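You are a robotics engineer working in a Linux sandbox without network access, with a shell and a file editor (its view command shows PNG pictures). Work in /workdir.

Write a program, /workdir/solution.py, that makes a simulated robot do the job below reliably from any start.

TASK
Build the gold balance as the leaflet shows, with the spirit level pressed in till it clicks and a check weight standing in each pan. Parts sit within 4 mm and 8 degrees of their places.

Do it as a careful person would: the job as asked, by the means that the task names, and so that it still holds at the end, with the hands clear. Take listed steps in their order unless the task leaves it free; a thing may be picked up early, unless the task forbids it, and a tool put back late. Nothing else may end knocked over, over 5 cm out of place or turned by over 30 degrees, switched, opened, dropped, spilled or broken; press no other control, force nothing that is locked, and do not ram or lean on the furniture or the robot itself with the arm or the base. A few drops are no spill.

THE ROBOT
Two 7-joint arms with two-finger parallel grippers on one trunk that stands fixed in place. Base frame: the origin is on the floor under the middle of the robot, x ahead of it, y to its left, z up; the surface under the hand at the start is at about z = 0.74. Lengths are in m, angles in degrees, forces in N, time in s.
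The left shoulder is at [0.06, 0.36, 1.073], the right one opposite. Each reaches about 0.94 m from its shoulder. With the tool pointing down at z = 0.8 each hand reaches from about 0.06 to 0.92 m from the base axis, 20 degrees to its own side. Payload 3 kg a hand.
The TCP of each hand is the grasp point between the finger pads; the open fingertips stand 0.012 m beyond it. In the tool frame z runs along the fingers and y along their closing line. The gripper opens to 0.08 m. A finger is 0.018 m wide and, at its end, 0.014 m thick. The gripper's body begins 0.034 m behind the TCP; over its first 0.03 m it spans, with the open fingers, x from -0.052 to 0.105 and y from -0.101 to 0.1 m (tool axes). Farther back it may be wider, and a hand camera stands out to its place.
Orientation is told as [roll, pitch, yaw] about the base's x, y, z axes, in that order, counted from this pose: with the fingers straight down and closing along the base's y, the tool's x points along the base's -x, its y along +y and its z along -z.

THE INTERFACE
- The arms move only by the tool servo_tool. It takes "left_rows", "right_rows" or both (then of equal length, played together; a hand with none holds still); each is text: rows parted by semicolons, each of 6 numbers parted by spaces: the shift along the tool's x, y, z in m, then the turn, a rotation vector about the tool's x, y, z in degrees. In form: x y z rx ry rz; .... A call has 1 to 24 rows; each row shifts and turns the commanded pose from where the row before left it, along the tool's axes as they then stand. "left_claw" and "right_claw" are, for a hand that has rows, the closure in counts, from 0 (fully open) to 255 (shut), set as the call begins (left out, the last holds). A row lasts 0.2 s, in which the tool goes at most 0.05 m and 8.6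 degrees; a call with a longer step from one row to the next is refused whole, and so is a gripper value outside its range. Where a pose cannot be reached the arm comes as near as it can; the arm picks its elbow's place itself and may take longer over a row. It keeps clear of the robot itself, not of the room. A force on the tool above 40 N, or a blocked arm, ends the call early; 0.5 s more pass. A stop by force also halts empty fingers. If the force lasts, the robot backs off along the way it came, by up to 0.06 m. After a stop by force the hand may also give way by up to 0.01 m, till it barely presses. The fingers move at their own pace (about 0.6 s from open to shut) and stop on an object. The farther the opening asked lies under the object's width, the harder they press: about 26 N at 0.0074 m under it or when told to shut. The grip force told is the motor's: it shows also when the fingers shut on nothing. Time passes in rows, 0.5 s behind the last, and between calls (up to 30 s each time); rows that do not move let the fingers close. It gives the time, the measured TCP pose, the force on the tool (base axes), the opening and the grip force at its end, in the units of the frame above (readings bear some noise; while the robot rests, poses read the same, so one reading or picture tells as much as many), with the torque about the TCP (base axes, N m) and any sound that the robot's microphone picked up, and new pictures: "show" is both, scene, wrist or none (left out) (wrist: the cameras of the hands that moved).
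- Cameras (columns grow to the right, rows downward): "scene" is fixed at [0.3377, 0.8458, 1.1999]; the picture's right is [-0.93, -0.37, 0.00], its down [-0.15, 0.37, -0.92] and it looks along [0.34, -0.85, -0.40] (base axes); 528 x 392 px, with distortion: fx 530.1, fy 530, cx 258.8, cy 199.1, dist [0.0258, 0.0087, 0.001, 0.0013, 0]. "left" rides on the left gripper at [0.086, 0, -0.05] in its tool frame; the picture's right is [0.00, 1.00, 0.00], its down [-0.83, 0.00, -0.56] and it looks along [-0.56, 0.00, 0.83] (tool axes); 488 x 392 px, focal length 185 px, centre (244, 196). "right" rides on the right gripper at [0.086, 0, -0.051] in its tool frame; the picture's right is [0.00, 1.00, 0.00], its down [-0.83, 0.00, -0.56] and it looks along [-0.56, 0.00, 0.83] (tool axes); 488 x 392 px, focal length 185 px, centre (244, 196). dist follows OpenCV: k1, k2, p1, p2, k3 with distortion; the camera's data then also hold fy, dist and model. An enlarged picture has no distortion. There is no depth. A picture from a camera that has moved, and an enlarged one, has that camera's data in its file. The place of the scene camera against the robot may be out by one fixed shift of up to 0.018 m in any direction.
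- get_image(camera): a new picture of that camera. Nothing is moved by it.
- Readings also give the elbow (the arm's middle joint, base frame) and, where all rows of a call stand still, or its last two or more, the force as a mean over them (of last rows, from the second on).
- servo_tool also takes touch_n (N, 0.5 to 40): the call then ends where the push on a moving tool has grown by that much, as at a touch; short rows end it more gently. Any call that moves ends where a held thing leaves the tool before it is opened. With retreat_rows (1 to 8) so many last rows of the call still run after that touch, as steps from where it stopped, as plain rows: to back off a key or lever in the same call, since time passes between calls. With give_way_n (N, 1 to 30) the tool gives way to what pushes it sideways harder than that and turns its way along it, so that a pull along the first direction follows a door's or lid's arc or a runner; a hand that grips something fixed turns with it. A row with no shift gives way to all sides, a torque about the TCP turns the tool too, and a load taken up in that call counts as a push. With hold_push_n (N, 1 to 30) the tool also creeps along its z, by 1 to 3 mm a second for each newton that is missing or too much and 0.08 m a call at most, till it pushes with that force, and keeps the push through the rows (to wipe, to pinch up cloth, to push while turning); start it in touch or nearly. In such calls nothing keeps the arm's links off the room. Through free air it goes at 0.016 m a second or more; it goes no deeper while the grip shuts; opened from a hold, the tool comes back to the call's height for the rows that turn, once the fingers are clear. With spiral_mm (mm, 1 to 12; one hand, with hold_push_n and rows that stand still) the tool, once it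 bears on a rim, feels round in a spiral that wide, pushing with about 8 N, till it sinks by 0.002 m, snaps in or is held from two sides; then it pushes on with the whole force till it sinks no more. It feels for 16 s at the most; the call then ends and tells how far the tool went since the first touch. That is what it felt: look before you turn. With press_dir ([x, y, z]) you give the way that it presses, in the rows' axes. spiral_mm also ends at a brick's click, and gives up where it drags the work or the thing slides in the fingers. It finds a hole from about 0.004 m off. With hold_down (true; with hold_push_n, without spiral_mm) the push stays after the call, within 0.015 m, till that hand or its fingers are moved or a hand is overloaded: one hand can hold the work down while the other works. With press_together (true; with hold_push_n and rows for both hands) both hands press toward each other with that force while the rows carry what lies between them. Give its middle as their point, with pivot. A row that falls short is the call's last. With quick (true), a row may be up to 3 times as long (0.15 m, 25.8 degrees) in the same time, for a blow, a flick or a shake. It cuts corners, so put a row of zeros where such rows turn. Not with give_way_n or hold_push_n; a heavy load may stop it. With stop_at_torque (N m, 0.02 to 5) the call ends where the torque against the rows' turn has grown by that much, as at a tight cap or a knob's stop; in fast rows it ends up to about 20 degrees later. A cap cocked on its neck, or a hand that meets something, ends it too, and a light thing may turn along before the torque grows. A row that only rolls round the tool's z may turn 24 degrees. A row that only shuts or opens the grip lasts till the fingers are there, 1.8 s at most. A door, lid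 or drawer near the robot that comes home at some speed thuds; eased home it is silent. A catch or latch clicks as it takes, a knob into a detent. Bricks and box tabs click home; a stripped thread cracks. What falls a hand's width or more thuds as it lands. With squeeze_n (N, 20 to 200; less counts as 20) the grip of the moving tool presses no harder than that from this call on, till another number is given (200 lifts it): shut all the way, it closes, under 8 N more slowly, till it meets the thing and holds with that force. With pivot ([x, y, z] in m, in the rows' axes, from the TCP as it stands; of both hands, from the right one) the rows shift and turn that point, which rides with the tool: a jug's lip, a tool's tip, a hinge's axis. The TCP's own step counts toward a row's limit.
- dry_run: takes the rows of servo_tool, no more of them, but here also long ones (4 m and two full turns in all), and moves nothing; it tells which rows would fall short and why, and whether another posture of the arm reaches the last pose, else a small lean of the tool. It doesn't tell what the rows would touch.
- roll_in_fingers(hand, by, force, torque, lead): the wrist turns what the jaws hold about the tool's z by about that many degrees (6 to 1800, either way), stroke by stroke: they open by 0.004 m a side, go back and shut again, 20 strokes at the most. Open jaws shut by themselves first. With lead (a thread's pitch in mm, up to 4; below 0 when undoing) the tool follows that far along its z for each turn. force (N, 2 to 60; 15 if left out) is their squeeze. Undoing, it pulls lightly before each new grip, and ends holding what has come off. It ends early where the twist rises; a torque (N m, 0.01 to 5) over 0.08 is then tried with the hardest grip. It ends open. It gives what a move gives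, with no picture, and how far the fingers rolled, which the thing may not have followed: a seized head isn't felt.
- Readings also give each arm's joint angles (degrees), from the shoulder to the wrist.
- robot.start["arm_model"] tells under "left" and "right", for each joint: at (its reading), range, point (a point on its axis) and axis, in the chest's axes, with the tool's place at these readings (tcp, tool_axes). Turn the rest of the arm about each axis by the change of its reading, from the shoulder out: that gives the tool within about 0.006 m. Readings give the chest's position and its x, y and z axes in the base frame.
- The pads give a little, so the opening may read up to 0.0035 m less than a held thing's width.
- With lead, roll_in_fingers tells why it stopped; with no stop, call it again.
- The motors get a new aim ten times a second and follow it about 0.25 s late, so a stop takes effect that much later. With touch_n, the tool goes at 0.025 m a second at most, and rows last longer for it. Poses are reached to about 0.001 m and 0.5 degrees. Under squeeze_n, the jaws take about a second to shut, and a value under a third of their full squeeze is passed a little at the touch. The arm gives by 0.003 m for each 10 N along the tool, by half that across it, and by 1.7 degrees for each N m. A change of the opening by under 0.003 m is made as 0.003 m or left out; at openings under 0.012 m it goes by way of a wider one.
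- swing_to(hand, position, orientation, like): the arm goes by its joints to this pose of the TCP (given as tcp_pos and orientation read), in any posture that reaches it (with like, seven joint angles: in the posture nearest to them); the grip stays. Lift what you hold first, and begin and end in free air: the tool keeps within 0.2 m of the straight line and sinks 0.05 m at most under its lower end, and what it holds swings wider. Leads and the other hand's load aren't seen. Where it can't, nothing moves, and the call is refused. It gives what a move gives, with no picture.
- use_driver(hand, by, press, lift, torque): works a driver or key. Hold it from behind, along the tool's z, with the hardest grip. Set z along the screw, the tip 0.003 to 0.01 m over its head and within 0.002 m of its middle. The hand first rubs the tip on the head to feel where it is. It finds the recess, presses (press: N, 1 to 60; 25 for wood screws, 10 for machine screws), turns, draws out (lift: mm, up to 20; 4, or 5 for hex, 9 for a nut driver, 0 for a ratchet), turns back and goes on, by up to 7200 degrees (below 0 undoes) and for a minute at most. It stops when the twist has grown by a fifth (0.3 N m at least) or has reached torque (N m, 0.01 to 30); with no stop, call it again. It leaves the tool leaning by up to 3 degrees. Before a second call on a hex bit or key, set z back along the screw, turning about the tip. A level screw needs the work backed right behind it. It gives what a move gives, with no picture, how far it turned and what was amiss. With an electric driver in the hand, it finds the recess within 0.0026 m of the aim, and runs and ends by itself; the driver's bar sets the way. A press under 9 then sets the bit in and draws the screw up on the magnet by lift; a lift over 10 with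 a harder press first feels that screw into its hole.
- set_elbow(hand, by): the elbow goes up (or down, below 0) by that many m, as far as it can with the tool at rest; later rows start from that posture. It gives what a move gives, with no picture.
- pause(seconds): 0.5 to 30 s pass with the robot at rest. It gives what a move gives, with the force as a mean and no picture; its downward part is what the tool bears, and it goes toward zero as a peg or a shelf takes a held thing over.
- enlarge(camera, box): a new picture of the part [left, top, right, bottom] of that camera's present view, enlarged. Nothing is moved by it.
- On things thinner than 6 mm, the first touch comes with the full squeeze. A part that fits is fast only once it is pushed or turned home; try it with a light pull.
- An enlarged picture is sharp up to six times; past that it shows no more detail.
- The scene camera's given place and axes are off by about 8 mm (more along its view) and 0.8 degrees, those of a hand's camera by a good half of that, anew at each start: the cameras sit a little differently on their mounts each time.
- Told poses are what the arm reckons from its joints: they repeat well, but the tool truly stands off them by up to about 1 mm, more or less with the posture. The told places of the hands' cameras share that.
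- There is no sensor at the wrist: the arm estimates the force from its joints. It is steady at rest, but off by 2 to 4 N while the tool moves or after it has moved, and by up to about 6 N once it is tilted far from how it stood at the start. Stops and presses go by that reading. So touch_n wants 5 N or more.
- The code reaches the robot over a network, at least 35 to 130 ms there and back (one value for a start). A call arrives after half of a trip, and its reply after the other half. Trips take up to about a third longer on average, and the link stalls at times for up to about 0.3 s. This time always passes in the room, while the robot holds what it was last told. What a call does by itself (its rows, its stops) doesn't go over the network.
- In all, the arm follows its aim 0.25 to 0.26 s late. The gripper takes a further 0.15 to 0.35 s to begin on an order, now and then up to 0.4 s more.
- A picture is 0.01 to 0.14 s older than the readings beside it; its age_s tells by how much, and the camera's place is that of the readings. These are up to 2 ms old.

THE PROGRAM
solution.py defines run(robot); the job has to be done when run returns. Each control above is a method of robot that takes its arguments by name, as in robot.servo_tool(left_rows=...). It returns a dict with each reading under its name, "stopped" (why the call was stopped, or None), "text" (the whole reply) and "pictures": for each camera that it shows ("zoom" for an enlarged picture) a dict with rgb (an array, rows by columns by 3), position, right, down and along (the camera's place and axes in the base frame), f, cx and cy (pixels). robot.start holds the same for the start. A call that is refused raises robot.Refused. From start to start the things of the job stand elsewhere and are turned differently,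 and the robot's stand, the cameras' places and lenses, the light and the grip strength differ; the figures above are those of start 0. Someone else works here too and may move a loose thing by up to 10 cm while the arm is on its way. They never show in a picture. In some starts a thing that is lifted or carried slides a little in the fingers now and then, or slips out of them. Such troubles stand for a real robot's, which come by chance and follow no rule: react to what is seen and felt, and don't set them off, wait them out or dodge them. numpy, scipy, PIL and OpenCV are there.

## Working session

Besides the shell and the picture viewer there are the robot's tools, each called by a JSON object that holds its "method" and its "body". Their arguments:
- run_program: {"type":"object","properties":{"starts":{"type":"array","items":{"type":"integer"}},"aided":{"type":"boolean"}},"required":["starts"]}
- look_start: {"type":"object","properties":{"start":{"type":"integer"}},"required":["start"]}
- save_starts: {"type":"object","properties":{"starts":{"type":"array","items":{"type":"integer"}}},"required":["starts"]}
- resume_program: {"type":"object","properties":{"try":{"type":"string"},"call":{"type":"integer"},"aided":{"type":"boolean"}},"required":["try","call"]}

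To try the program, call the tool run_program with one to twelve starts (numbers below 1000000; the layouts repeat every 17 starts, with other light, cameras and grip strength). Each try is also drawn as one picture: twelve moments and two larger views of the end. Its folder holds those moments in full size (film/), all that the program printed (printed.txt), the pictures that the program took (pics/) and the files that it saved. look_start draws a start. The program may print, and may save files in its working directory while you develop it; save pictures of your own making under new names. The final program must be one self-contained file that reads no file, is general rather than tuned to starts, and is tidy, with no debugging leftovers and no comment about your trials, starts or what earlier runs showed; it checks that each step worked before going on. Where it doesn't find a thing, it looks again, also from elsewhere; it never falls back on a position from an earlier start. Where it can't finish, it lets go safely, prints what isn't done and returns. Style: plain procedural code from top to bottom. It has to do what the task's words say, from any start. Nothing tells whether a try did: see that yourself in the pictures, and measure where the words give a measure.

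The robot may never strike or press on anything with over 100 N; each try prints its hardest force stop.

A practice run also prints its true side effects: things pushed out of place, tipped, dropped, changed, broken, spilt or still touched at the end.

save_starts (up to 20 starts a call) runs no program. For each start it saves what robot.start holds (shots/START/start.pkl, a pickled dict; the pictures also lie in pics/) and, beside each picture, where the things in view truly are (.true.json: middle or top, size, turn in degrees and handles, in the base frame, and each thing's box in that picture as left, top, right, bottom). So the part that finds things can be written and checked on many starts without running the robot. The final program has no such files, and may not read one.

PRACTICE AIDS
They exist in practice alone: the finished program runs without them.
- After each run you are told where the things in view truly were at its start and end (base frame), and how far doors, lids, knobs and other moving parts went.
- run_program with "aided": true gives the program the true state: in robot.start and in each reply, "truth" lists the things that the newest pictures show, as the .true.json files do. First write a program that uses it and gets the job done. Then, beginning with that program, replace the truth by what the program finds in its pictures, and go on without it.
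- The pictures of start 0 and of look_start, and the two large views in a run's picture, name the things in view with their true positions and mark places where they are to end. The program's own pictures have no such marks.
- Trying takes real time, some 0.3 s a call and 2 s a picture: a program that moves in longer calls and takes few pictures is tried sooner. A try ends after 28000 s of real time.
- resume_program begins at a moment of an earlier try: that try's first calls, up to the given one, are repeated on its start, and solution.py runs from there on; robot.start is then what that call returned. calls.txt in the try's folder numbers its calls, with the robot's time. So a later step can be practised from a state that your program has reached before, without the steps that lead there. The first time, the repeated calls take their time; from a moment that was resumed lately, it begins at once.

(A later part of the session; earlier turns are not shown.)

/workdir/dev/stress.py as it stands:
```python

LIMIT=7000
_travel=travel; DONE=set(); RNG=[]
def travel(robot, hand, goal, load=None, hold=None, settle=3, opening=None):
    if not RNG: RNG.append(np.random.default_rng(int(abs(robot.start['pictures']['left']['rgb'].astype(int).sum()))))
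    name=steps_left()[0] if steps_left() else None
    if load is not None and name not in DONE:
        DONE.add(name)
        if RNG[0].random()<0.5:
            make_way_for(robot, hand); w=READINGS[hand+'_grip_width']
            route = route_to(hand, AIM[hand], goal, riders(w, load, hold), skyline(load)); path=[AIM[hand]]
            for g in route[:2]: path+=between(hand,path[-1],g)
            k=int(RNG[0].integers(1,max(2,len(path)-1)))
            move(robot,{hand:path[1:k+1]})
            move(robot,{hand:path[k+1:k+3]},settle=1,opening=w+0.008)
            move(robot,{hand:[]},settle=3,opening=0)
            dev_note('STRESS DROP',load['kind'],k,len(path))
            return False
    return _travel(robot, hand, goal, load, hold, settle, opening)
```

```bash
cd /workdir && cat src/25_kit.py; sed -n 18,40p runs/018_start54/log.txt | cut -c1-400
```

```text
# ---------------------------------------------------------------- the kit, in mm
# A part's frame lies in the middle of its foot. The frames of the base and of the job board lie in the middle of the
# marble's top, with x to the back.

BOARD_TOP = -24
TABLE_TOP = -33

SHAPES = dict(
    base=make_shape([box(-49.9, 49.9, -130, 130, BOARD_TOP, -0.6)],
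                    [ring(9.35, 0, (0, 92), 1.5), ring(9.35, 0, (0, -92), 1.5), ring(8.3, 0, (-33, 0), 1.5),
                     oblong(-12.3, 12.3, -9.35, 9.35, 0, 1.5), oblong(-42, -28, 25, 95, 0.1)], spacing=2.5),
    label=make_shape([box(-42, -28, 25, 95, -4, 0.1)]),
    board=make_shape([box(-200, 90, -370, 370, TABLE_TOP, BOARD_TOP),
                      box(-58, -51, -78, 78, BOARD_TOP, -18), box(51, 58, -78, 78, BOARD_TOP, -18),
                      box(-30, 30, 131, 138, BOARD_TOP, -18), box(-30, 30, -138, -131, BOARD_TOP, -18),
                      box(-131, -99, 56, 64, BOARD_TOP, -16), box(-131, -99, -64, -56, BOARD_TOP, -16),
                      box(0, 30, 240, 340, BOARD_TOP, -11), box(-6, 36, 172, 208, BOARD_TOP, -11),
                      box(12, 38, -260, -170, BOARD_TOP, 13),
                      box(-85, -65, 174, 206, BOARD_TOP, -8), box(-87, -63, 248, 272, BOARD_TOP, -13)],
                     [ring(4.1, 13, (25, -191), 0.8), ring(4.1, 13, (25, -239), 0.8)], spacing=4),
    leaflet=make_shape([box(0, 300, -210, 210, -2, 0)],
                       [oblong(19, 73, -196, -57, 0), ring(15, 0, (46, -78)), ring(15, 0, (46, -175)),
                        oblong(8, 96, -51, 101, 0)], spacing=6),
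    level=make_shape([lathe((7, 0), (8, 1), (8, 13.6), (7, 14.6))], [ring(3, 14.6)], 1),
    collar=make_shape([lathe((7, 0), (7.5, 0.5), (7.5, 9.5), (7, 10))], [ring(2.8, 10, sunk=1)], 1),
    post=make_shape([lathe((8, 0), (9, 1), (9, 40), (8.9, 40), (9, 41), (9, 66.4), (8.4, 67))], [ring(4, 67, sunk=4)]),
    carrier=make_shape([lathe((1.3, 0), (3.5, 6), (3.5, 34), (8.5, 34), (9, 34.5), (9, 43.2), (8.2, 44), (4.5, 44),
                              (4.5, 49), (3.5, 50))], spacing=1),
    weight=make_shape([lathe((8.4, 0), (9, 0.6), (9, 22), (5.5, 24.5), (5.5, 26), (8, 28), (8, 29.5), (6.5, 31))],
                      spacing=1),
    pan=make_shape([lathe((10, 0), (10, 7), (24, 9), (29, 14), (29, 23))], [ring(27.8, 23)], 2),
    pointer=make_shape([lathe((1.5, 0), (2.3, 1), (2.3, 8), (6, 8), (6, 16.5), (4.5, 18), (1.9, 18), (0.6, 50))],
                       spacing=1),
    plate=make_shape([box(-1.4, 1.4, -7, 7, 0, 44), box(-1.4, 1.4, -23, 23, 44, 72)]),
    pillar=make_shape([box(-12, 12, -9, 9, 0, 66), box(-12, -6.3, -9, 9, 66, 76), box(6.3, 12, -9, 9, 66, 76),
                       box(-12, -6.3, -9, -2.75, 76, 84.2), box(-12, -6.3, 2.75, 9, 76, 84.2),
                       box(6.3, 12, -9, -2.75, 76, 84.2), box(6.3, 12, 2.75, 9, 76, 84.2),
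                       box(12, 23.8, -10.3, 10.3, 56, 76)], [oblong(15.9, 19.9, -7.3, 7.3, 76, 2)]),
    beam=make_shape([box(-5.5, 5.5, -82, 82, 0, 14), box(-9.7, 9.7, 82, 102, 0, 14), box(-9.7, 9.7, -102, -82, 0, 14),
                     box(-12.6, -5.5, -2.3, 2.3, 7.6, 12), box(5.5, 12.6, -2.3, 2.3, 7.6, 12),
                     lathe((2.5, 14), (2.5, 21), (1.5, 22), at=(0, 46)),
                     lathe((2.5, 14), (2.5, 21), (1.5, 22), at=(0, -46))],
                    [ring(5.6, 14, (0, 92)), ring(5.6, 14, (0, -92)), ring(3.7, 14)], 2),
    hand=make_shape([box(-20, 20, -103, 103, -105, -34), box(-53, -20, -18, 18, -82, -44), box(20, 95, -13, 13, -80, -60),
                     tipped(box(-13, 13, -13, 13, -26, 0), pose((86 * MM, 0, -50 * MM)) @ turn('y', -34)),
                     lathe((55, -260), (55, -105))], spacing=20, skin=12),
    finger=make_shape([box(-9, 9, 0, 14, -8, 12), box(-10.5, 10.5, 10, 26, -34, -24),
                       tipped(box(-10, 10, 0, 7, -27, 0), pose((0, 7 * MM, -6 * MM)) @ turn('x', 33))], skin=4.7),
)
MATERIAL = dict(leaflet='grey', level='brass', collar='brass', post='brass', carrier='steel', weight='steel',
                pan='brass', pointer='red', plate='brass', pillar='brass', beam='black')
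LEAST_MERIT = dict(brass=0.42, red=0.42, steel=0.36, black=0.36)  # mirrors and dark things have faint outlines
LOOK_ALIKES = [('pan',), ('beam',), ('pointer',), ('pillar', 'post'), ('plate',), ('level', 'collar'),
               ('weight', 'carrier')]

# Spots that tell a part's ends and its look-alikes apart: their colour, their places, and the way they face.
SIGNS = dict(level=[('lime', [(5, 0, 14.6), (-5, 0, 14.6), (0, 5, 14.6), (0, -5, 14.6)], UP)],
             collar=[('dark', [(0, 0, 9)], UP), ('dark', [(0, 0, 1)], -UP)],
             post=[('dark', [(0, 0, 63)], UP)],
             plate=[('grey', [(-1.4, 15, 52), (-1.4, -15, 52), (-1.4, 15, 66), (-1.4, -15, 66)], (-1, 0, 0)),
                    ('brass', [(1.4, 15, 52), (1.4, -15, 52), (1.4, 15, 66), (1.4, -15, 66)], (1, 0, 0))])

# The ways in which a part can rest on a level surface.
DOWN = turn('y', 180)
UPRIGHT, LYING = np.eye(4), turn('y', 90)
RESTS = dict(leaflet=[turn('y', -62)], level=[UPRIGHT, LYING], collar=[UPRIGHT, LYING], post=[UPRIGHT, LYING],
             weight=[UPRIGHT, LYING], carrier=[UPRIGHT, turn('y', 80), turn('y', 65), turn('y', 100)],
             pan=[UPRIGHT, turn('y', 25), DOWN], pointer=[LYING, turn('y', 97), UPRIGHT], plate=[LYING, turn('y', -90)],
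             beam=[UPRIGHT, turn('y', 80), turn('y', -80), turn('y', 138), turn('y', -138)],
             pillar=[UPRIGHT, turn('x', 90), turn('x', -90), turn('y', -90), turn('y', 78)])

# Where a part stands in the board's wooden holders, and how deep.
HOLDERS = dict(pillar=([(15, 190, -21)], 10), post=([(14.7, 263, -21), (14.7, 317, -21)], 10),
               carrier=([(25, -191, -21), (25, -239, -21)], 34),
               plate=([(-75, 190, -22)], 14), pointer=([(-75, 260, -21)], 8))
PERCHES = [(-115, 60, -16), (-115, -60, -16)]  # the tops of the beam's two rests, over which a flat part stands out

# The ways to hold a part, best first: the axis along which the fingers close, the part's width there, and two
# corners of the area between the fingers.
GRIPS = dict(level=[('y', 16, (0, 0, 1), (0, 0, 13.6)), ('z', 14.6, (-5, -5, 7.3), (5, 5, 7.3))],
             collar=[('y', 15, (0, 0, 0.5), (0, 0, 9.5)), ('z', 10, (-5, -5, 5), (5, 5, 5))],
             post=[('y', 18, (0, 0, 25), (0, 0, 66)), ('y', 18, (0, 0, 2), (0, 0, 30))],
             carrier=[('y', 18, (0, 0, 34.5), (0, 0, 43.2)), ('y', 7, (0, 0, 10), (0, 0, 30)),
                      ('z', 10, (-6.4, -3, 39), (-5, 3, 39))],
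             weight=[('y', 18, (0, 0, 1), (0, 0, 22)), ('z', 31, (-4, -4, 15.5), (4, 4, 15.5))],
             pan=[('y', 58, (0, 0, 14), (0, 0, 23))],
             pointer=[('y', 12, (0, 0, 8), (0, 0, 16.5)), ('y', 3.4, (0, 0, 19), (0, 0, 30))],
             plate=[('x', 2.8, (0, -8, 48), (0, 8, 72)), ('y', 46, (-0.7, 0, 44), (0.7, 0, 72))],
             pillar=[('y', 18, (-8, 0, 35), (8, 0, 74)), ('x', 24, (0, -8, 25), (0, 8, 50)),
                     ('x', 35.8, (5.9, -8, 57), (5.9, 8, 75)), ('y', 20.6, (12, 0, 56), (23.8, 0, 76))],
             beam=[('x', 11, (0, 18, 0), (0, 72, 14)), ('x', 11, (0, -72, 0), (0, -18, 14))])
EQUAL_GRIPS = dict(pillar=3, beam=2)  # so many of a kind's first grips are as good as each other

# From how many degrees of tilt a part safely rights itself when it is let go.
SELF_RIGHTING = dict(level=30, collar=36, weight=16)
OVERTURNED = dict(pan=75, beam=35)  # from which tilt on a part has to be tipped back before all else; 100 for the rest

# The leaflet's steps in their order: the part, what it sits on, its place there, and how deep it goes in.
SEATS = {
    'spirit level': ('level', 'base', (-33, 0, -4.5), 4.5),
    'pillar': ('pillar', 'base', (0, 0, -14), 14),
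    'left post': ('post', 'base', (0, 92, -14), 14),
    'right post': ('post', 'base', (0, -92, -14), 14),
    'index plate': ('plate', 'pillar', (17.9, 0, 61.5), 14.5),
    'beam': ('beam', 'pillar', (0, 0, 68.4), 18),
    'left collar': ('collar', 'beam', (0, 46, 14), 8),
    'right collar': ('collar', 'beam', (0, -46, 14), 8),
    'pointer': ('pointer', 'beam', (0, 0, 6), 8),
    'left carrier': ('carrier', 'beam', (0, 92, -20), 34),
    'right carrier': ('carrier', 'beam', (0, -92, -20), 34),
    'left pan': ('pan', 'left carrier', (0, 0, 44), 6),
    'right pan': ('pan', 'right carrier', (0, 0, 44), 6),
    'left weight': ('weight', 'left pan', (0, 0, 10.3), 13),
    'right weight': ('weight', 'right pan', (0, 0, 10.3), 13),
}


located@71 left level level 0.86 [531.9 202.2 757.6] err[-0.10 0.17 1.58] tilt 0/0
located@74 left pointer pointer 0.76 [603.1 222.1 777.8] err[0.08 0.15 0.75] tilt 0/0
located@77 left collar collar 0.79 [725.1 268.2 754.5] err[0.07 0.15 0.49] tilt 0/0
located@80 left post post 0.60 [745.2 376.2 749.5] err[0.18 0.20 0.47] tilt 90/90
plan level right final 1.07 w16 grip [0 0 17] lean0 tw-36 -> lean0 tw-6 
pregrasp@83 level 0.73 [-0.13 0.17 0.00]
grasped 14.8 16.0 [0.53 -0.38 -1.23]
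inhand@84 [0.82 0.75 0.70] [0.47 -0.33 -0.04 0.19] prior err[-0.07 -0.30 0.78] tilt 0/0 fit err[-0.39 -0.79 0.82] tilt 0/0
parent base 0.79 [0.13 0.20 0.00]
  call {'touch_n': 6} | row 3 (right hand): touch
lowered [-0.06 -0.14 2.83] [-4.0 -1.50 -0.90]
  call {'hold_push_n': 9, 'spiral_mm': 4} | the right tool went since the first touch: [-0.0009, -0.0007, -0.0021] / row 2 (right hand): the force on the tool passed its limit at 40 N (the readings are from after the stop)
SPIRAL [-0.66 -0.74 1.03] [-0.70 -0.40 -0.40]
located@85 right level level 0.94 [645.0 -38.0 776.7] err[-0.03 0.00 0.75] tilt 0/0
off seat spirit level [-0.04 0.02 0.56] 0.43
ELBOW right [6.1 38.5 25.7 99.4 -21.8 47.1 -46.9]
  call {'touch_n': 20} | heard: snap / row 1 (right hand): touch
located@88 right level level 0.96 [645.0 -38.0 775.6] err[0.03 0.05 0.60] tilt 1/0
off seat spirit level [0.01 0.07 -0.59] 0.58
STEP spirit level 424.9
plan pillar right final 1.72 w36 grip [6 2 67] lean10 tw150 -> lean10 tw63 
pregrasp@91 pillar 0.75 [-0.40 -0.03 0.05]
grasped 36.1 35.8 [-0.09 0.02 0.18]
```

```bash
cd /workdir && python - <<'E'
import glob,re,collections
st=collections.defaultdict(list)
for f in sorted(glob.glob('runs/01[0-8]*/log.txt')):
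    L=open(f).read().split('\n'); kind=None
    for i,l in enumerate(L):
        if l.startswith('plan'):
            w=l.split(); kind=(w[1],w[3] if len(w)>3 else '')
        if l.startswith('lowered') and kind and kind[1]=='final':
            v=list(map(float,re.findall(r'\[([^\]]*)\]',l)[0].split()))
            sp=[x for x in L[i+1:i+4] if x.startswith('SPIRAL')]
            st[kind[0]].append((round(v[2],1),)+((float(re.findall(r'\[([^\]]*)\]',sp[0])[0].split()[2]),) if sp else ()))
for k,v in st.items(): print(k,sorted(v)[::1] if k=='level' else sorted(v)[-14:])
E
grep -h "passed its limit\|force on the tool" runs/01[0-8]*/log.txt | cut -c1-200; cat dev/hooks.py; cat dev/build.py
```

```text
level [(-1.2,), (-0.7,), (-0.1,), (0.0,), (-0.0,), (-0.0,), (0.1,), (0.1,), (0.1,), (0.2,), (0.2,), (0.2,), (0.2,), (0.2,), (0.2,), (0.2,), (0.6,), (1.6,), (1.6,), (1.8,), (1.9,), (2.0,), (2.3,), (2.3,), (2.4,), (2.5,), (2.6,), (2.6,), (2.6,), (2.6,), (2.7, 0.12), (2.7, 0.42), (2.8, -0.72), (2.8, 0.49), (2.8, 1.03), (3.0, 0.63), (3.1, -0.66), (3.8, -0.19), (4.1, -0.04), (5.1, 2.54), (74.5, 38.0), (74.6, 38.9), (74.7, 38.9), (74.9, 39.4)]
pillar [(-0.5,), (-0.5,), (-0.5,), (-0.5,), (-0.5,), (-0.4,), (-0.4,), (-0.3,), (0.1,), (11.3, -2.21), (11.8, -0.81), (11.8, -0.44), (11.9, -0.63), (13.1, 0.04)]
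post [(0.5,), (0.5,), (0.5,), (0.6,), (1.1,), (10.8, 0.39), (11.4, 0.07), (11.5, -0.59), (11.5, -0.43), (11.5, -0.05), (11.5, 0.02), (11.9, 0.26), (11.9, 0.36), (12.3, 0.21)]
plate [(1.1,), (1.1,), (1.1,), (1.2,), (1.2,), (1.2,), (1.2,), (1.2,), (1.3,), (1.3,), (1.3,), (1.4,), (1.6,), (1.7,)]
beam [(1.2,), (1.2,), (1.2,), (1.3,), (1.4,), (1.4,), (1.6,), (1.7,), (1.8,), (2.0,), (2.0,), (2.2,), (2.3,), (2.4,)]
collar [(-0.2,), (-0.2,), (-0.1,), (-0.1,), (0.0,), (0.0,), (0.0,), (0.0,), (0.2,), (0.2,), (0.2,), (0.3,), (5.4, -1.82), (5.6, -0.19)]
pointer [(0.1,), (0.1,), (0.2,), (0.2,), (0.3,), (0.3,), (0.5,), (0.5,), (0.6,), (0.6,), (1.0,), (5.8, -0.27), (6.0, 0.15), (8.3, 1.01)]
carrier [(5.9,), (5.9,), (5.9,), (5.9,), (6.0,), (6.0,), (6.0,), (6.2,), (6.3,), (6.4,), (6.4,), (33.5, 29.3), (33.8, 29.9), (40.1, 36.0)]
pan [(-0.3,), (-0.3,), (-0.3,), (-0.2,), (-0.2,), (-0.2,), (-0.1,), (-0.1,), (-0.1,), (-0.1,), (0.1,), (0.2,), (0.3,), (0.8,)]
weight [(-0.1,), (-0.1,), (0.1,), (0.1,), (0.1,), (0.2,), (0.2,), (0.2,), (0.3,), (0.4,), (0.5,), (0.6,), (0.9,), (1.1,)]
  call {'hold_push_n': 9, 'spiral_mm': 4} | the right tool went since the first touch: [-0.0009, -0.0007, -0.0021] / row 2 (right hand): the force on the tool passed its limit at 40 N (the readings ar


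# ================= development only
import pickle, time, traceback
DEV = dict(views=[], truth={}, t0=time.time(), log=[], start=None)
LIMIT=3600
NAMES={'balance pillar':'pillar','gold balance beam':'beam','index plate':'plate','red pointer':'pointer','guide post':'post','trim collar':'collar','pan carrier':'carrier','brass pan':'pan','check weight':'weight','spirit level':'level','balance base':'base'}
def _f(v):
    if isinstance(v,np.ndarray) and v.shape==(4,4): return '<%s %s>'%(_f(v[:3,3]*1000),_f(np.degrees(rotation_vector(v))))
    if isinstance(v,(np.ndarray,list,tuple)): return '['+' '.join(_f(x) for x in v)+']'
    if isinstance(v,(float,np.floating)): return ('%.4f' if abs(v)<0.1 and False else '%.2f' if abs(v)<3 else '%.1f')%v
    return str(v)
def dev_note(*a):
    DEV['log'].append(' '.join(_f(x) for x in a))
def dev_view(view, reply):
    v={k:x for k,x in view.items()}; v['rgb']=cv2.imencode('.jpg',view['rgb'],[cv2.IMWRITE_JPEG_QUALITY,97,cv2.IMWRITE_JPEG_SAMPLING_FACTOR,cv2.IMWRITE_JPEG_SAMPLING_FACTOR_444])[1]
    v['truth']=reply.get('truth'); v['tool']=tool_pose(view['hand']); v['things']=things(); v['width']=READINGS[view['hand']+'_grip_width']
    DEV['last']=reply.get('truth') or []
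    view['n']=len(DEV['views']); DEV['views'].append(v); return view
def _true(kind,where):
    c=apply(where,SHAPES[kind]['middle']); T=[t for t in DEV.get('last',[]) if NAMES.get(t['name'])==kind]
    if not T: return ''
    t=min(T,key=lambda t:norm(c-t['centre'])); return 'err%s tilt %.0f/%s'%(_f((c-t['centre'])*1000),degrees_between(where[:3,2],UP),t['tilt'])
def dev_call(rows,options):
    for h in HANDS:
        if h+'_rows' in rows:
            j=READINGS[h+'_joint angles']; e=READINGS[h+'_elbow']
            if abs(j[2])>40 or abs(j[4])>100 or abs(j[6])>160 or abs(e[1])>0.5: dev_note('  posture',h,np.round(j).astype(int),'elbow',e)
    if READINGS['t']>LIMIT or time.time()-DEV['t0']>3000: raise TimeoutError('dev limit')
    if len(DEV['log'])!=DEV.get('written'): open('log.txt','w').write('\n'.join(DEV['log'])); DEV['written']=len(DEV['log'])
    r=READINGS; extra=[l for l in r['text'].split('\n') if l.split(':')[0] not in KEYS and 'mean force' not in l and 'joints allow' not in l and 'stops so far' not in l]
    if r['stopped'] or extra:
        dev_note('  call',{k:v for k,v in options.items() if k!='press_dir'},'|',' / '.join(extra).replace('the force on the tool changed by as much as was asked','touch').split('; the commanded')[0].replace('stopped in row','row')[:260])
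KEYS={'t','chest position','chest axes','stopped_'}|{h+'_'+k for h in HANDS for k in ['tcp_pos','orientation','ft_force','moment','grip_width','gripper_force','joint angles','elbow']}
def dev_found(found):
    dev_note('found@%d'%len(DEV['views']),' '.join('%s%.0f(%.0f,%.0f,t%.0f)'%(k[:3],s*100,*apply(p,SHAPES[k]['middle'])[:2]*1000,degrees_between(p[:3,2],UP)) for k,p,s in found))
def dev_located(guess,kind,where,merit,views):
    if not views: return dev_note('NO VIEWS',kind,where)
    DEV['views'][views[-1]['n']]['located']=(guess,kind,where,merit,[v['n'] for v in views])
    dev_note('located@%d'%views[0]['n'],views[0]['hand'],guess[0],kind,merit,apply(where,SHAPES[kind]['middle'])*1000,_true(kind,where))
def dev_hand(kind,tool,hold,fits):
    best=max(fits,key=lambda e:e[0])[1]
    DEV['views'][-1]['inhand']=(kind,tool,hold,best,fits[2][1])
    m=SHAPES[kind]['middle']
    def d(w): return _f(np.r_[(apply(inv(tool)@w,m)-apply(hold,m))*1000,np.degrees(rotation_vector(inv(tool)@w@inv(hold)))[1]])
    dev_note('inhand@%d'%(len(DEV['views'])-1),[q for q,_ in fits],d(best),'prior',_true(kind,tool@hold),'fit',_true(kind,best))
def dev_plan(part,plan):
    if plan is None: return dev_note('NO PLAN',part['kind'],part['pose'])
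    def a(t):
        l,w=attitudes(plan['hand'],t[None]); return 'lean%.0f tw%.0f'%(norm(l),w[0])
    dev_note('plan',plan['part']['kind'],plan['hand'],'final' if plan['onto'] else 'STOP '+_f((plan['goal'][:3,3]*1000).round().astype(int))+' t%.0f'%degrees_between(plan['goal'][:3,2],UP),plan['cost'],'w%.0f'%(plan['width']*1000),'grip',(plan['grip'][:3,3]*1000).round().astype(int),a(plan['pick']),'->',a(plan['goal']@plan['grip']),'short%.0f'%(plan['short']*1000) if plan['short'] else '')
_run=run
def run(robot):
    try: _run(robot)
    except Exception: dev_note(traceback.format_exc()); print(traceback.format_exc()[-300:])
    dev_note('END',READINGS['t'],'real',time.time()-DEV['t0'],'cpu',time.process_time())
    open('log.txt','w').write('\n'.join(DEV['log']))
    pickle.dump(dict(views=DEV['views'],fix=MOUNT_FIX,arm=ARM_FIX,fixtures=FIXTURES,seated=SEATED,loose=LOOSE,lens={h:{k:v for k,v in LENS[h].items() if k!='rgb'} for h in LENS}),open('dev.pkl','wb'))
import glob,sys,re
src=''.join(open(f).read() for f in sorted(glob.glob('/workdir/src/*.py')))
if 'final' in sys.argv:
    src=''.join(l for l in src.splitlines(True) if not l.rstrip().endswith('#dev')).rstrip()+'\n'
else:
    src=src+open('/workdir/dev/hooks.py').read()
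    if 'stress' in sys.argv: src+=open('/workdir/dev/stress.py').read()
open('/workdir/solution.py','w').write(src); compile(src,'solution.py','exec'); print(len(src.splitlines()),'lines')
```

```bash
cd /workdir && cat src/10_geometry.py src/30_fit.py src/40_calib.py
```

```text
# ---------------------------------------------------------------- poses and pictures

def pose(position=(0, 0, 0), rotation=None):
    matrix = np.eye(4)
    matrix[:3, 3] = position
    if rotation is not None:
        matrix[:3, :3] = rotation
    return matrix


def turn(axis, degrees):
    """A pose that only turns, about 'x', 'y', 'z' or a direction."""
    axis = np.eye(3)['xyz'.index(axis)] if isinstance(axis, str) else unit(axis)
    return pose(rotation=cv2.Rodrigues(axis * np.radians(degrees))[0])


def nudge(six):
    """A pose from a shift and a rotation vector."""
    return pose(six[:3], cv2.Rodrigues(np.array(six[3:6], float))[0])


def shifted(matrix, by):
    return pose(by) @ matrix


def raised(matrices, heights):
    lifted = matrices.copy()
    lifted[..., 2, 3] += heights
    return lifted


def apply(matrix, points):
    return points @ matrix[:3, :3].T + matrix[:3, 3]


def apply_each(matrices, points):
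    return points @ matrices[:, :3, :3].transpose(0, 2, 1) + matrices[:, None, :3, 3]


def unit(vectors):
    vectors = np.asarray(vectors, float)
    return vectors / (norm(vectors, axis=-1, keepdims=True) + 1e-12)


def ramp(values, none, full):
    return np.clip((values - none) / (full - none), 0, 1)


def degrees_between(a, b):
    return np.degrees(np.arccos(np.clip(unit(a) @ unit(b), -1, 1)))


def rotation_vector(matrix):
    return Rotation.from_matrix(matrix[:3, :3]).as_rotvec()


def six_of(matrix):
    """A pose as a shift and a rotation vector."""
    return np.r_[matrix[:3, 3], rotation_vector(matrix)]


def turned_onto(matrix, column, direction):
    """The pose turned the shortest way, about its own origin, till that axis has the direction."""
    axis = np.cross(matrix[:3, column], direction)
    if norm(axis) < 1e-9:
        axis = matrix[:3, (column + 1) % 3]
    spin = turn(axis, degrees_between(matrix[:3, column], direction))
    return pose(matrix[:3, 3], spin[:3, :3] @ matrix[:3, :3])


def camera_of(view):
    return shifted(view['told'] @ MOUNT_FIX[view['hand']], ARM_FIX[view['hand']])


def project(view, points, camera=None):
    """Pixels of points; those behind the camera land far outside the picture."""
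    camera = camera_of(view) if camera is None else camera
    local = (points - camera[:3, 3]) @ camera[:3, :3]
    return local[..., :2] / np.maximum(local[..., 2:], 1e-4) * view['f'] + view['centre']


def on_level(view, pixels, height, camera=None):
    """Where the rays through pixels meet a level plane."""
    camera = camera_of(view) if camera is None else camera
    rays = np.c_[(pixels - view['centre']) / view['f'], np.ones(len(pixels))] @ camera[:3, :3].T
    return camera[:3, 3] + rays * ((height - camera[2, 3]) / rays[:, 2:])


def in_picture(view, pixels, margin=2):
    height, width = view['rgb'].shape[:2]
    u, v = pixels[..., 0], pixels[..., 1]
    return (u >= margin) & (u <= width - 1 - margin) & (v >= margin) & (v <= height - 1 - margin)


def sample(image, pixels):
    """The image's values at a 2-D array of pixels."""
    return cv2.remap(image, pixels.astype(np.float32), None, cv2.INTER_LINEAR, borderMode=cv2.BORDER_REPLICATE)


def make_view(hand, picture):
    axes = np.c_[picture['right'], picture['down'], picture['along']]
    return dict(hand=hand, rgb=picture['rgb'], f=picture['f'],
                centre=np.array([picture['cx'], picture['cy']]) - 0.5,
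                told=pose(picture['position'], Rotation.from_matrix(axes).as_matrix()))


def shrunk(view, times):
    rgb = cv2.resize(view['rgb'], None, fx=1 / times, fy=1 / times, interpolation=cv2.INTER_AREA)
    return dict(view, rgb=rgb, f=view['f'] / times, centre=(view['centre'] + 0.5) / times - 0.5)


# ---------------------------------------------------------------- fitting a shape to pictures

def edge_offsets(view, pixels, normals, reach):
    """How far along its normal the likeliest edge lies from each pixel, and how clear it is (0 to 1)."""
    if 'smooth' not in view:
        view['smooth'] = cv2.GaussianBlur(np.sqrt(view['rgb'].astype(np.float32) + 8), (0, 0), 0.9)
        view['grain'] = float(np.median(norm(view['smooth'][:, 2:] - view['smooth'][:, :-2], axis=2)))
    steps = np.arange(-int(reach) - 3, int(reach) + 4)
    across = pixels[:, None] + steps[:, None] * normals[:, None]
    tangents = normals[:, None, ::-1] * [1, -1]
    colours = sum(sample(view['smooth'], across + k * tangents) for k in (-2, 0, 2)) / 3
    slope = norm(colours[:, 2:] - colours[:, :-2], axis=2)
    before, here, after = slope[:, :-2], slope[:, 1:-1], slope[:, 2:]
    offsets = steps[2:-2] + np.clip(peak_shift(before, here, after), -0.5, 0.5)
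    strength = np.maximum(here - 1.2 * view['grain'], 0) * ((here >= before) & (here > after))
    clarity = strength / (strength + 0.35)
    rows, best = np.arange(len(pixels)), (clarity * np.exp(-(offsets / reach) ** 2)).argmax(1)
    return offsets[rows, best], clarity[rows, best]


def edge_readings(shape, where, view, reach, cover):
    """For the shape's edges in one view: points, the way across each edge, its offset, clarity and weight."""
    camera = camera_of(view)
    eye = camera[:3, 3]
    points, tangents, bounding = outline(shape, apply(inv(where), eye))
    points, tangents = apply(where, points), tangents @ where[:3, :3].T
    pixels = project(view, points)
    keep = in_picture(view, pixels, 5)
    if keep.any():
        keep[keep] = ~hidden_by(list(cover) + view.get('own hand', []), points[keep], eye)
    if not keep.any():
        return np.zeros((0, 9))
    points, tangents, pixels = points[keep], tangents[keep], pixels[keep]
    across = unit(np.cross(tangents, points - eye))
    normals = unit(project(view, points + 0.1 * MM * tangents) - pixels)[:, ::-1] * [1, -1]
    scale = ((project(view, points + 0.1 * MM * across) - pixels) * normals).sum(1) / (0.1 * MM)
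    offsets, clarity = edge_offsets(view, pixels, normals, max(1.5, reach * np.median(abs(scale))))
    return np.c_[points, across, offsets * scale / (scale ** 2 + 1), clarity, np.where(bounding[keep], 1.0, 0.25)]


def fit(kind, guess, views, cover=(), slack=(4, 4, 4, 10, 10, 10), reaches=(2, 1.2, 0.7, 0.5), about=None):
    """The pose near the guess at which the shape's edges lie best on those of the views, and how well (0 to 1).

    slack tells how far it may be from the guess, in mm along and degrees about the axes of a frame at its middle,
    or of the frame given as about."""
    shape, slack = SHAPES[kind], np.r_[np.array(slack[:3]) * MM, np.radians(slack[3:])]
    about = pose(apply(guess, shape['middle'])) if about is None else about
    axes = about[:3, :3]
    change, where, quality = np.zeros(6), guess, 0.0
    for reach in np.repeat(reaches, 2) * MM:
        readings = np.vstack([edge_readings(shape, where, view, reach, cover) for view in views])
        if len(readings) < 12:
            return guess, 0.0
        across, (offsets, clarity, weights) = readings[:, 3:6], readings[:, 6:].T
        rates = np.c_[across @ axes, np.cross(readings[:, :3] - apply(about, change[:3]), across) @ axes]
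        stiffness = np.diag(slack ** -2.0)
        if shape['round']:
            spin = np.r_[np.zeros(3), where[:3, 2] @ axes]
            stiffness = stiffness + 1e4 * np.outer(spin, spin)
        step = np.zeros(6)
        for _ in range(4):
            trust = weights * clarity / (1 + ((offsets - rates @ step) / (0.4 * reach)) ** 2) / (0.6 * MM) ** 2
            step = np.linalg.solve(rates.T * trust @ rates + stiffness, rates.T * trust @ offsets - stiffness @ change)
        change += step
        where = about @ nudge(change) @ inv(about) @ guess
        quality = np.average(clarity * np.exp(-((offsets - rates @ step) / reach) ** 2), weights=weights)
    return where, quality


# ---------------------------------------------------------------- camera calibration

def vein_matches(views, base, height, search):
    """Pixel pairs of the same patches of marble in the first view and in each other view."""
    step, half = 0.4 * MM, 25
    x, y = np.meshgrid(np.arange(-75 * MM, 75 * MM, step), np.arange(-155 * MM, 155 * MM, step))
    grid = apply(base, np.dstack([x, y, 0 * x]))
    grid[..., 2] = height
    flats = []
    for view in views:
        pixels = project(view, grid)
        grey = sample(cv2.cvtColor(view['rgb'], cv2.COLOR_RGB2GRAY).astype(np.float32), pixels)
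        veins = cv2.GaussianBlur(grey, (0, 0), 1.2) - cv2.GaussianBlur(grey, (0, 0), 6)
        flats.append((np.tanh(veins / 8), in_picture(view, pixels), pixels))
    plain = (abs(x) < 48 * MM) & (abs(y) < 128 * MM) & flats[0][1]
    for hole_x, hole_y in [(0, 90 * MM), (0, -90 * MM), (0, 0), (-30 * MM, 0)]:
        plain &= np.hypot(x - hole_x, y - hole_y) > 13 * MM
    reach = int(search / step)
    matches = []
    for row, col in itertools.product(range(0, x.shape[0], 18), range(0, x.shape[1], 18)):
        patch = np.s_[row - half:row + half + 1, col - half:col + half + 1]
        if min(row, col) < half + reach or not plain[patch].all():
            continue
        window = np.s_[row - half - reach:row + half + reach + 1, col - half - reach:col + half + reach + 1]
        for index, (flat, shown, pixels) in enumerate(flats[1:], 1):
            likeness = cv2.matchTemplate(flat[window], flats[0][0][patch], cv2.TM_CCOEFF_NORMED)
            i, j = np.unravel_index(likeness.argmax(), likeness.shape)
            if likeness[i, j] < 0.65 or not (0 < i < likeness.shape[0] - 1 and 0 < j < likeness.shape[1] - 1):
                continue
            r, c = row - reach + i, col - reach + j
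            if shown[r - half:r + half + 1, c - half:c + half + 1].all():
                spot = [[[c + peak_shift(*likeness[i, j - 1:j + 2]), r + peak_shift(*likeness[i - 1:i + 2, j])]]]
                matches.append([index, *flats[0][2][row, col], *sample(pixels, np.array(spot))[0, 0]])
    return np.array(matches).reshape(-1, 5)


def peak_shift(before, peak, after):
    return 0.5 * (after - before) / np.maximum(2 * peak - before - after, 1e-9)


def solve_mount(views, base):
    """Sets the camera's mount so that the marble lies alike in all views; gives its height and the misfit."""
    hand = views[0]['hand']
    guess = np.r_[np.zeros(6), base[2, 3]]

    def misfits(values, matches):
        fix = nudge(values)
        gaps = [values[:6] / [50, 50, 50, 100, 100, 100]]
        first = on_level(views[0], matches[:, 1:3], values[6], views[0]['told'] @ fix)
        for index, view in enumerate(views):
            own = matches[:, 0] == index
            gaps.append((on_level(view, matches[own, 3:], values[6], view['told'] @ fix) - first[own])[:, :2].ravel())
        return np.concatenate(gaps) / MM

    for search, scale in [(24 * MM, 1.0), (8 * MM, 0.4), (2.5 * MM, 0.3)]:
        MOUNT_FIX[hand] = nudge(guess)
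        matches = vein_matches(views, base, guess[6], search)
        for loss in ('soft_l1', 'cauchy'):
            guess = least_squares(misfits, guess, args=(matches,), loss=loss, f_scale=scale, x_scale=0.01).x
    MOUNT_FIX[hand] = nudge(guess)
    used = (np.bincount(matches[:, 0].astype(int), minlength=len(views)) >= 4).sum()
    return guess[6], np.median(abs(misfits(guess, matches))) * MM if used >= 4 else np.inf
```

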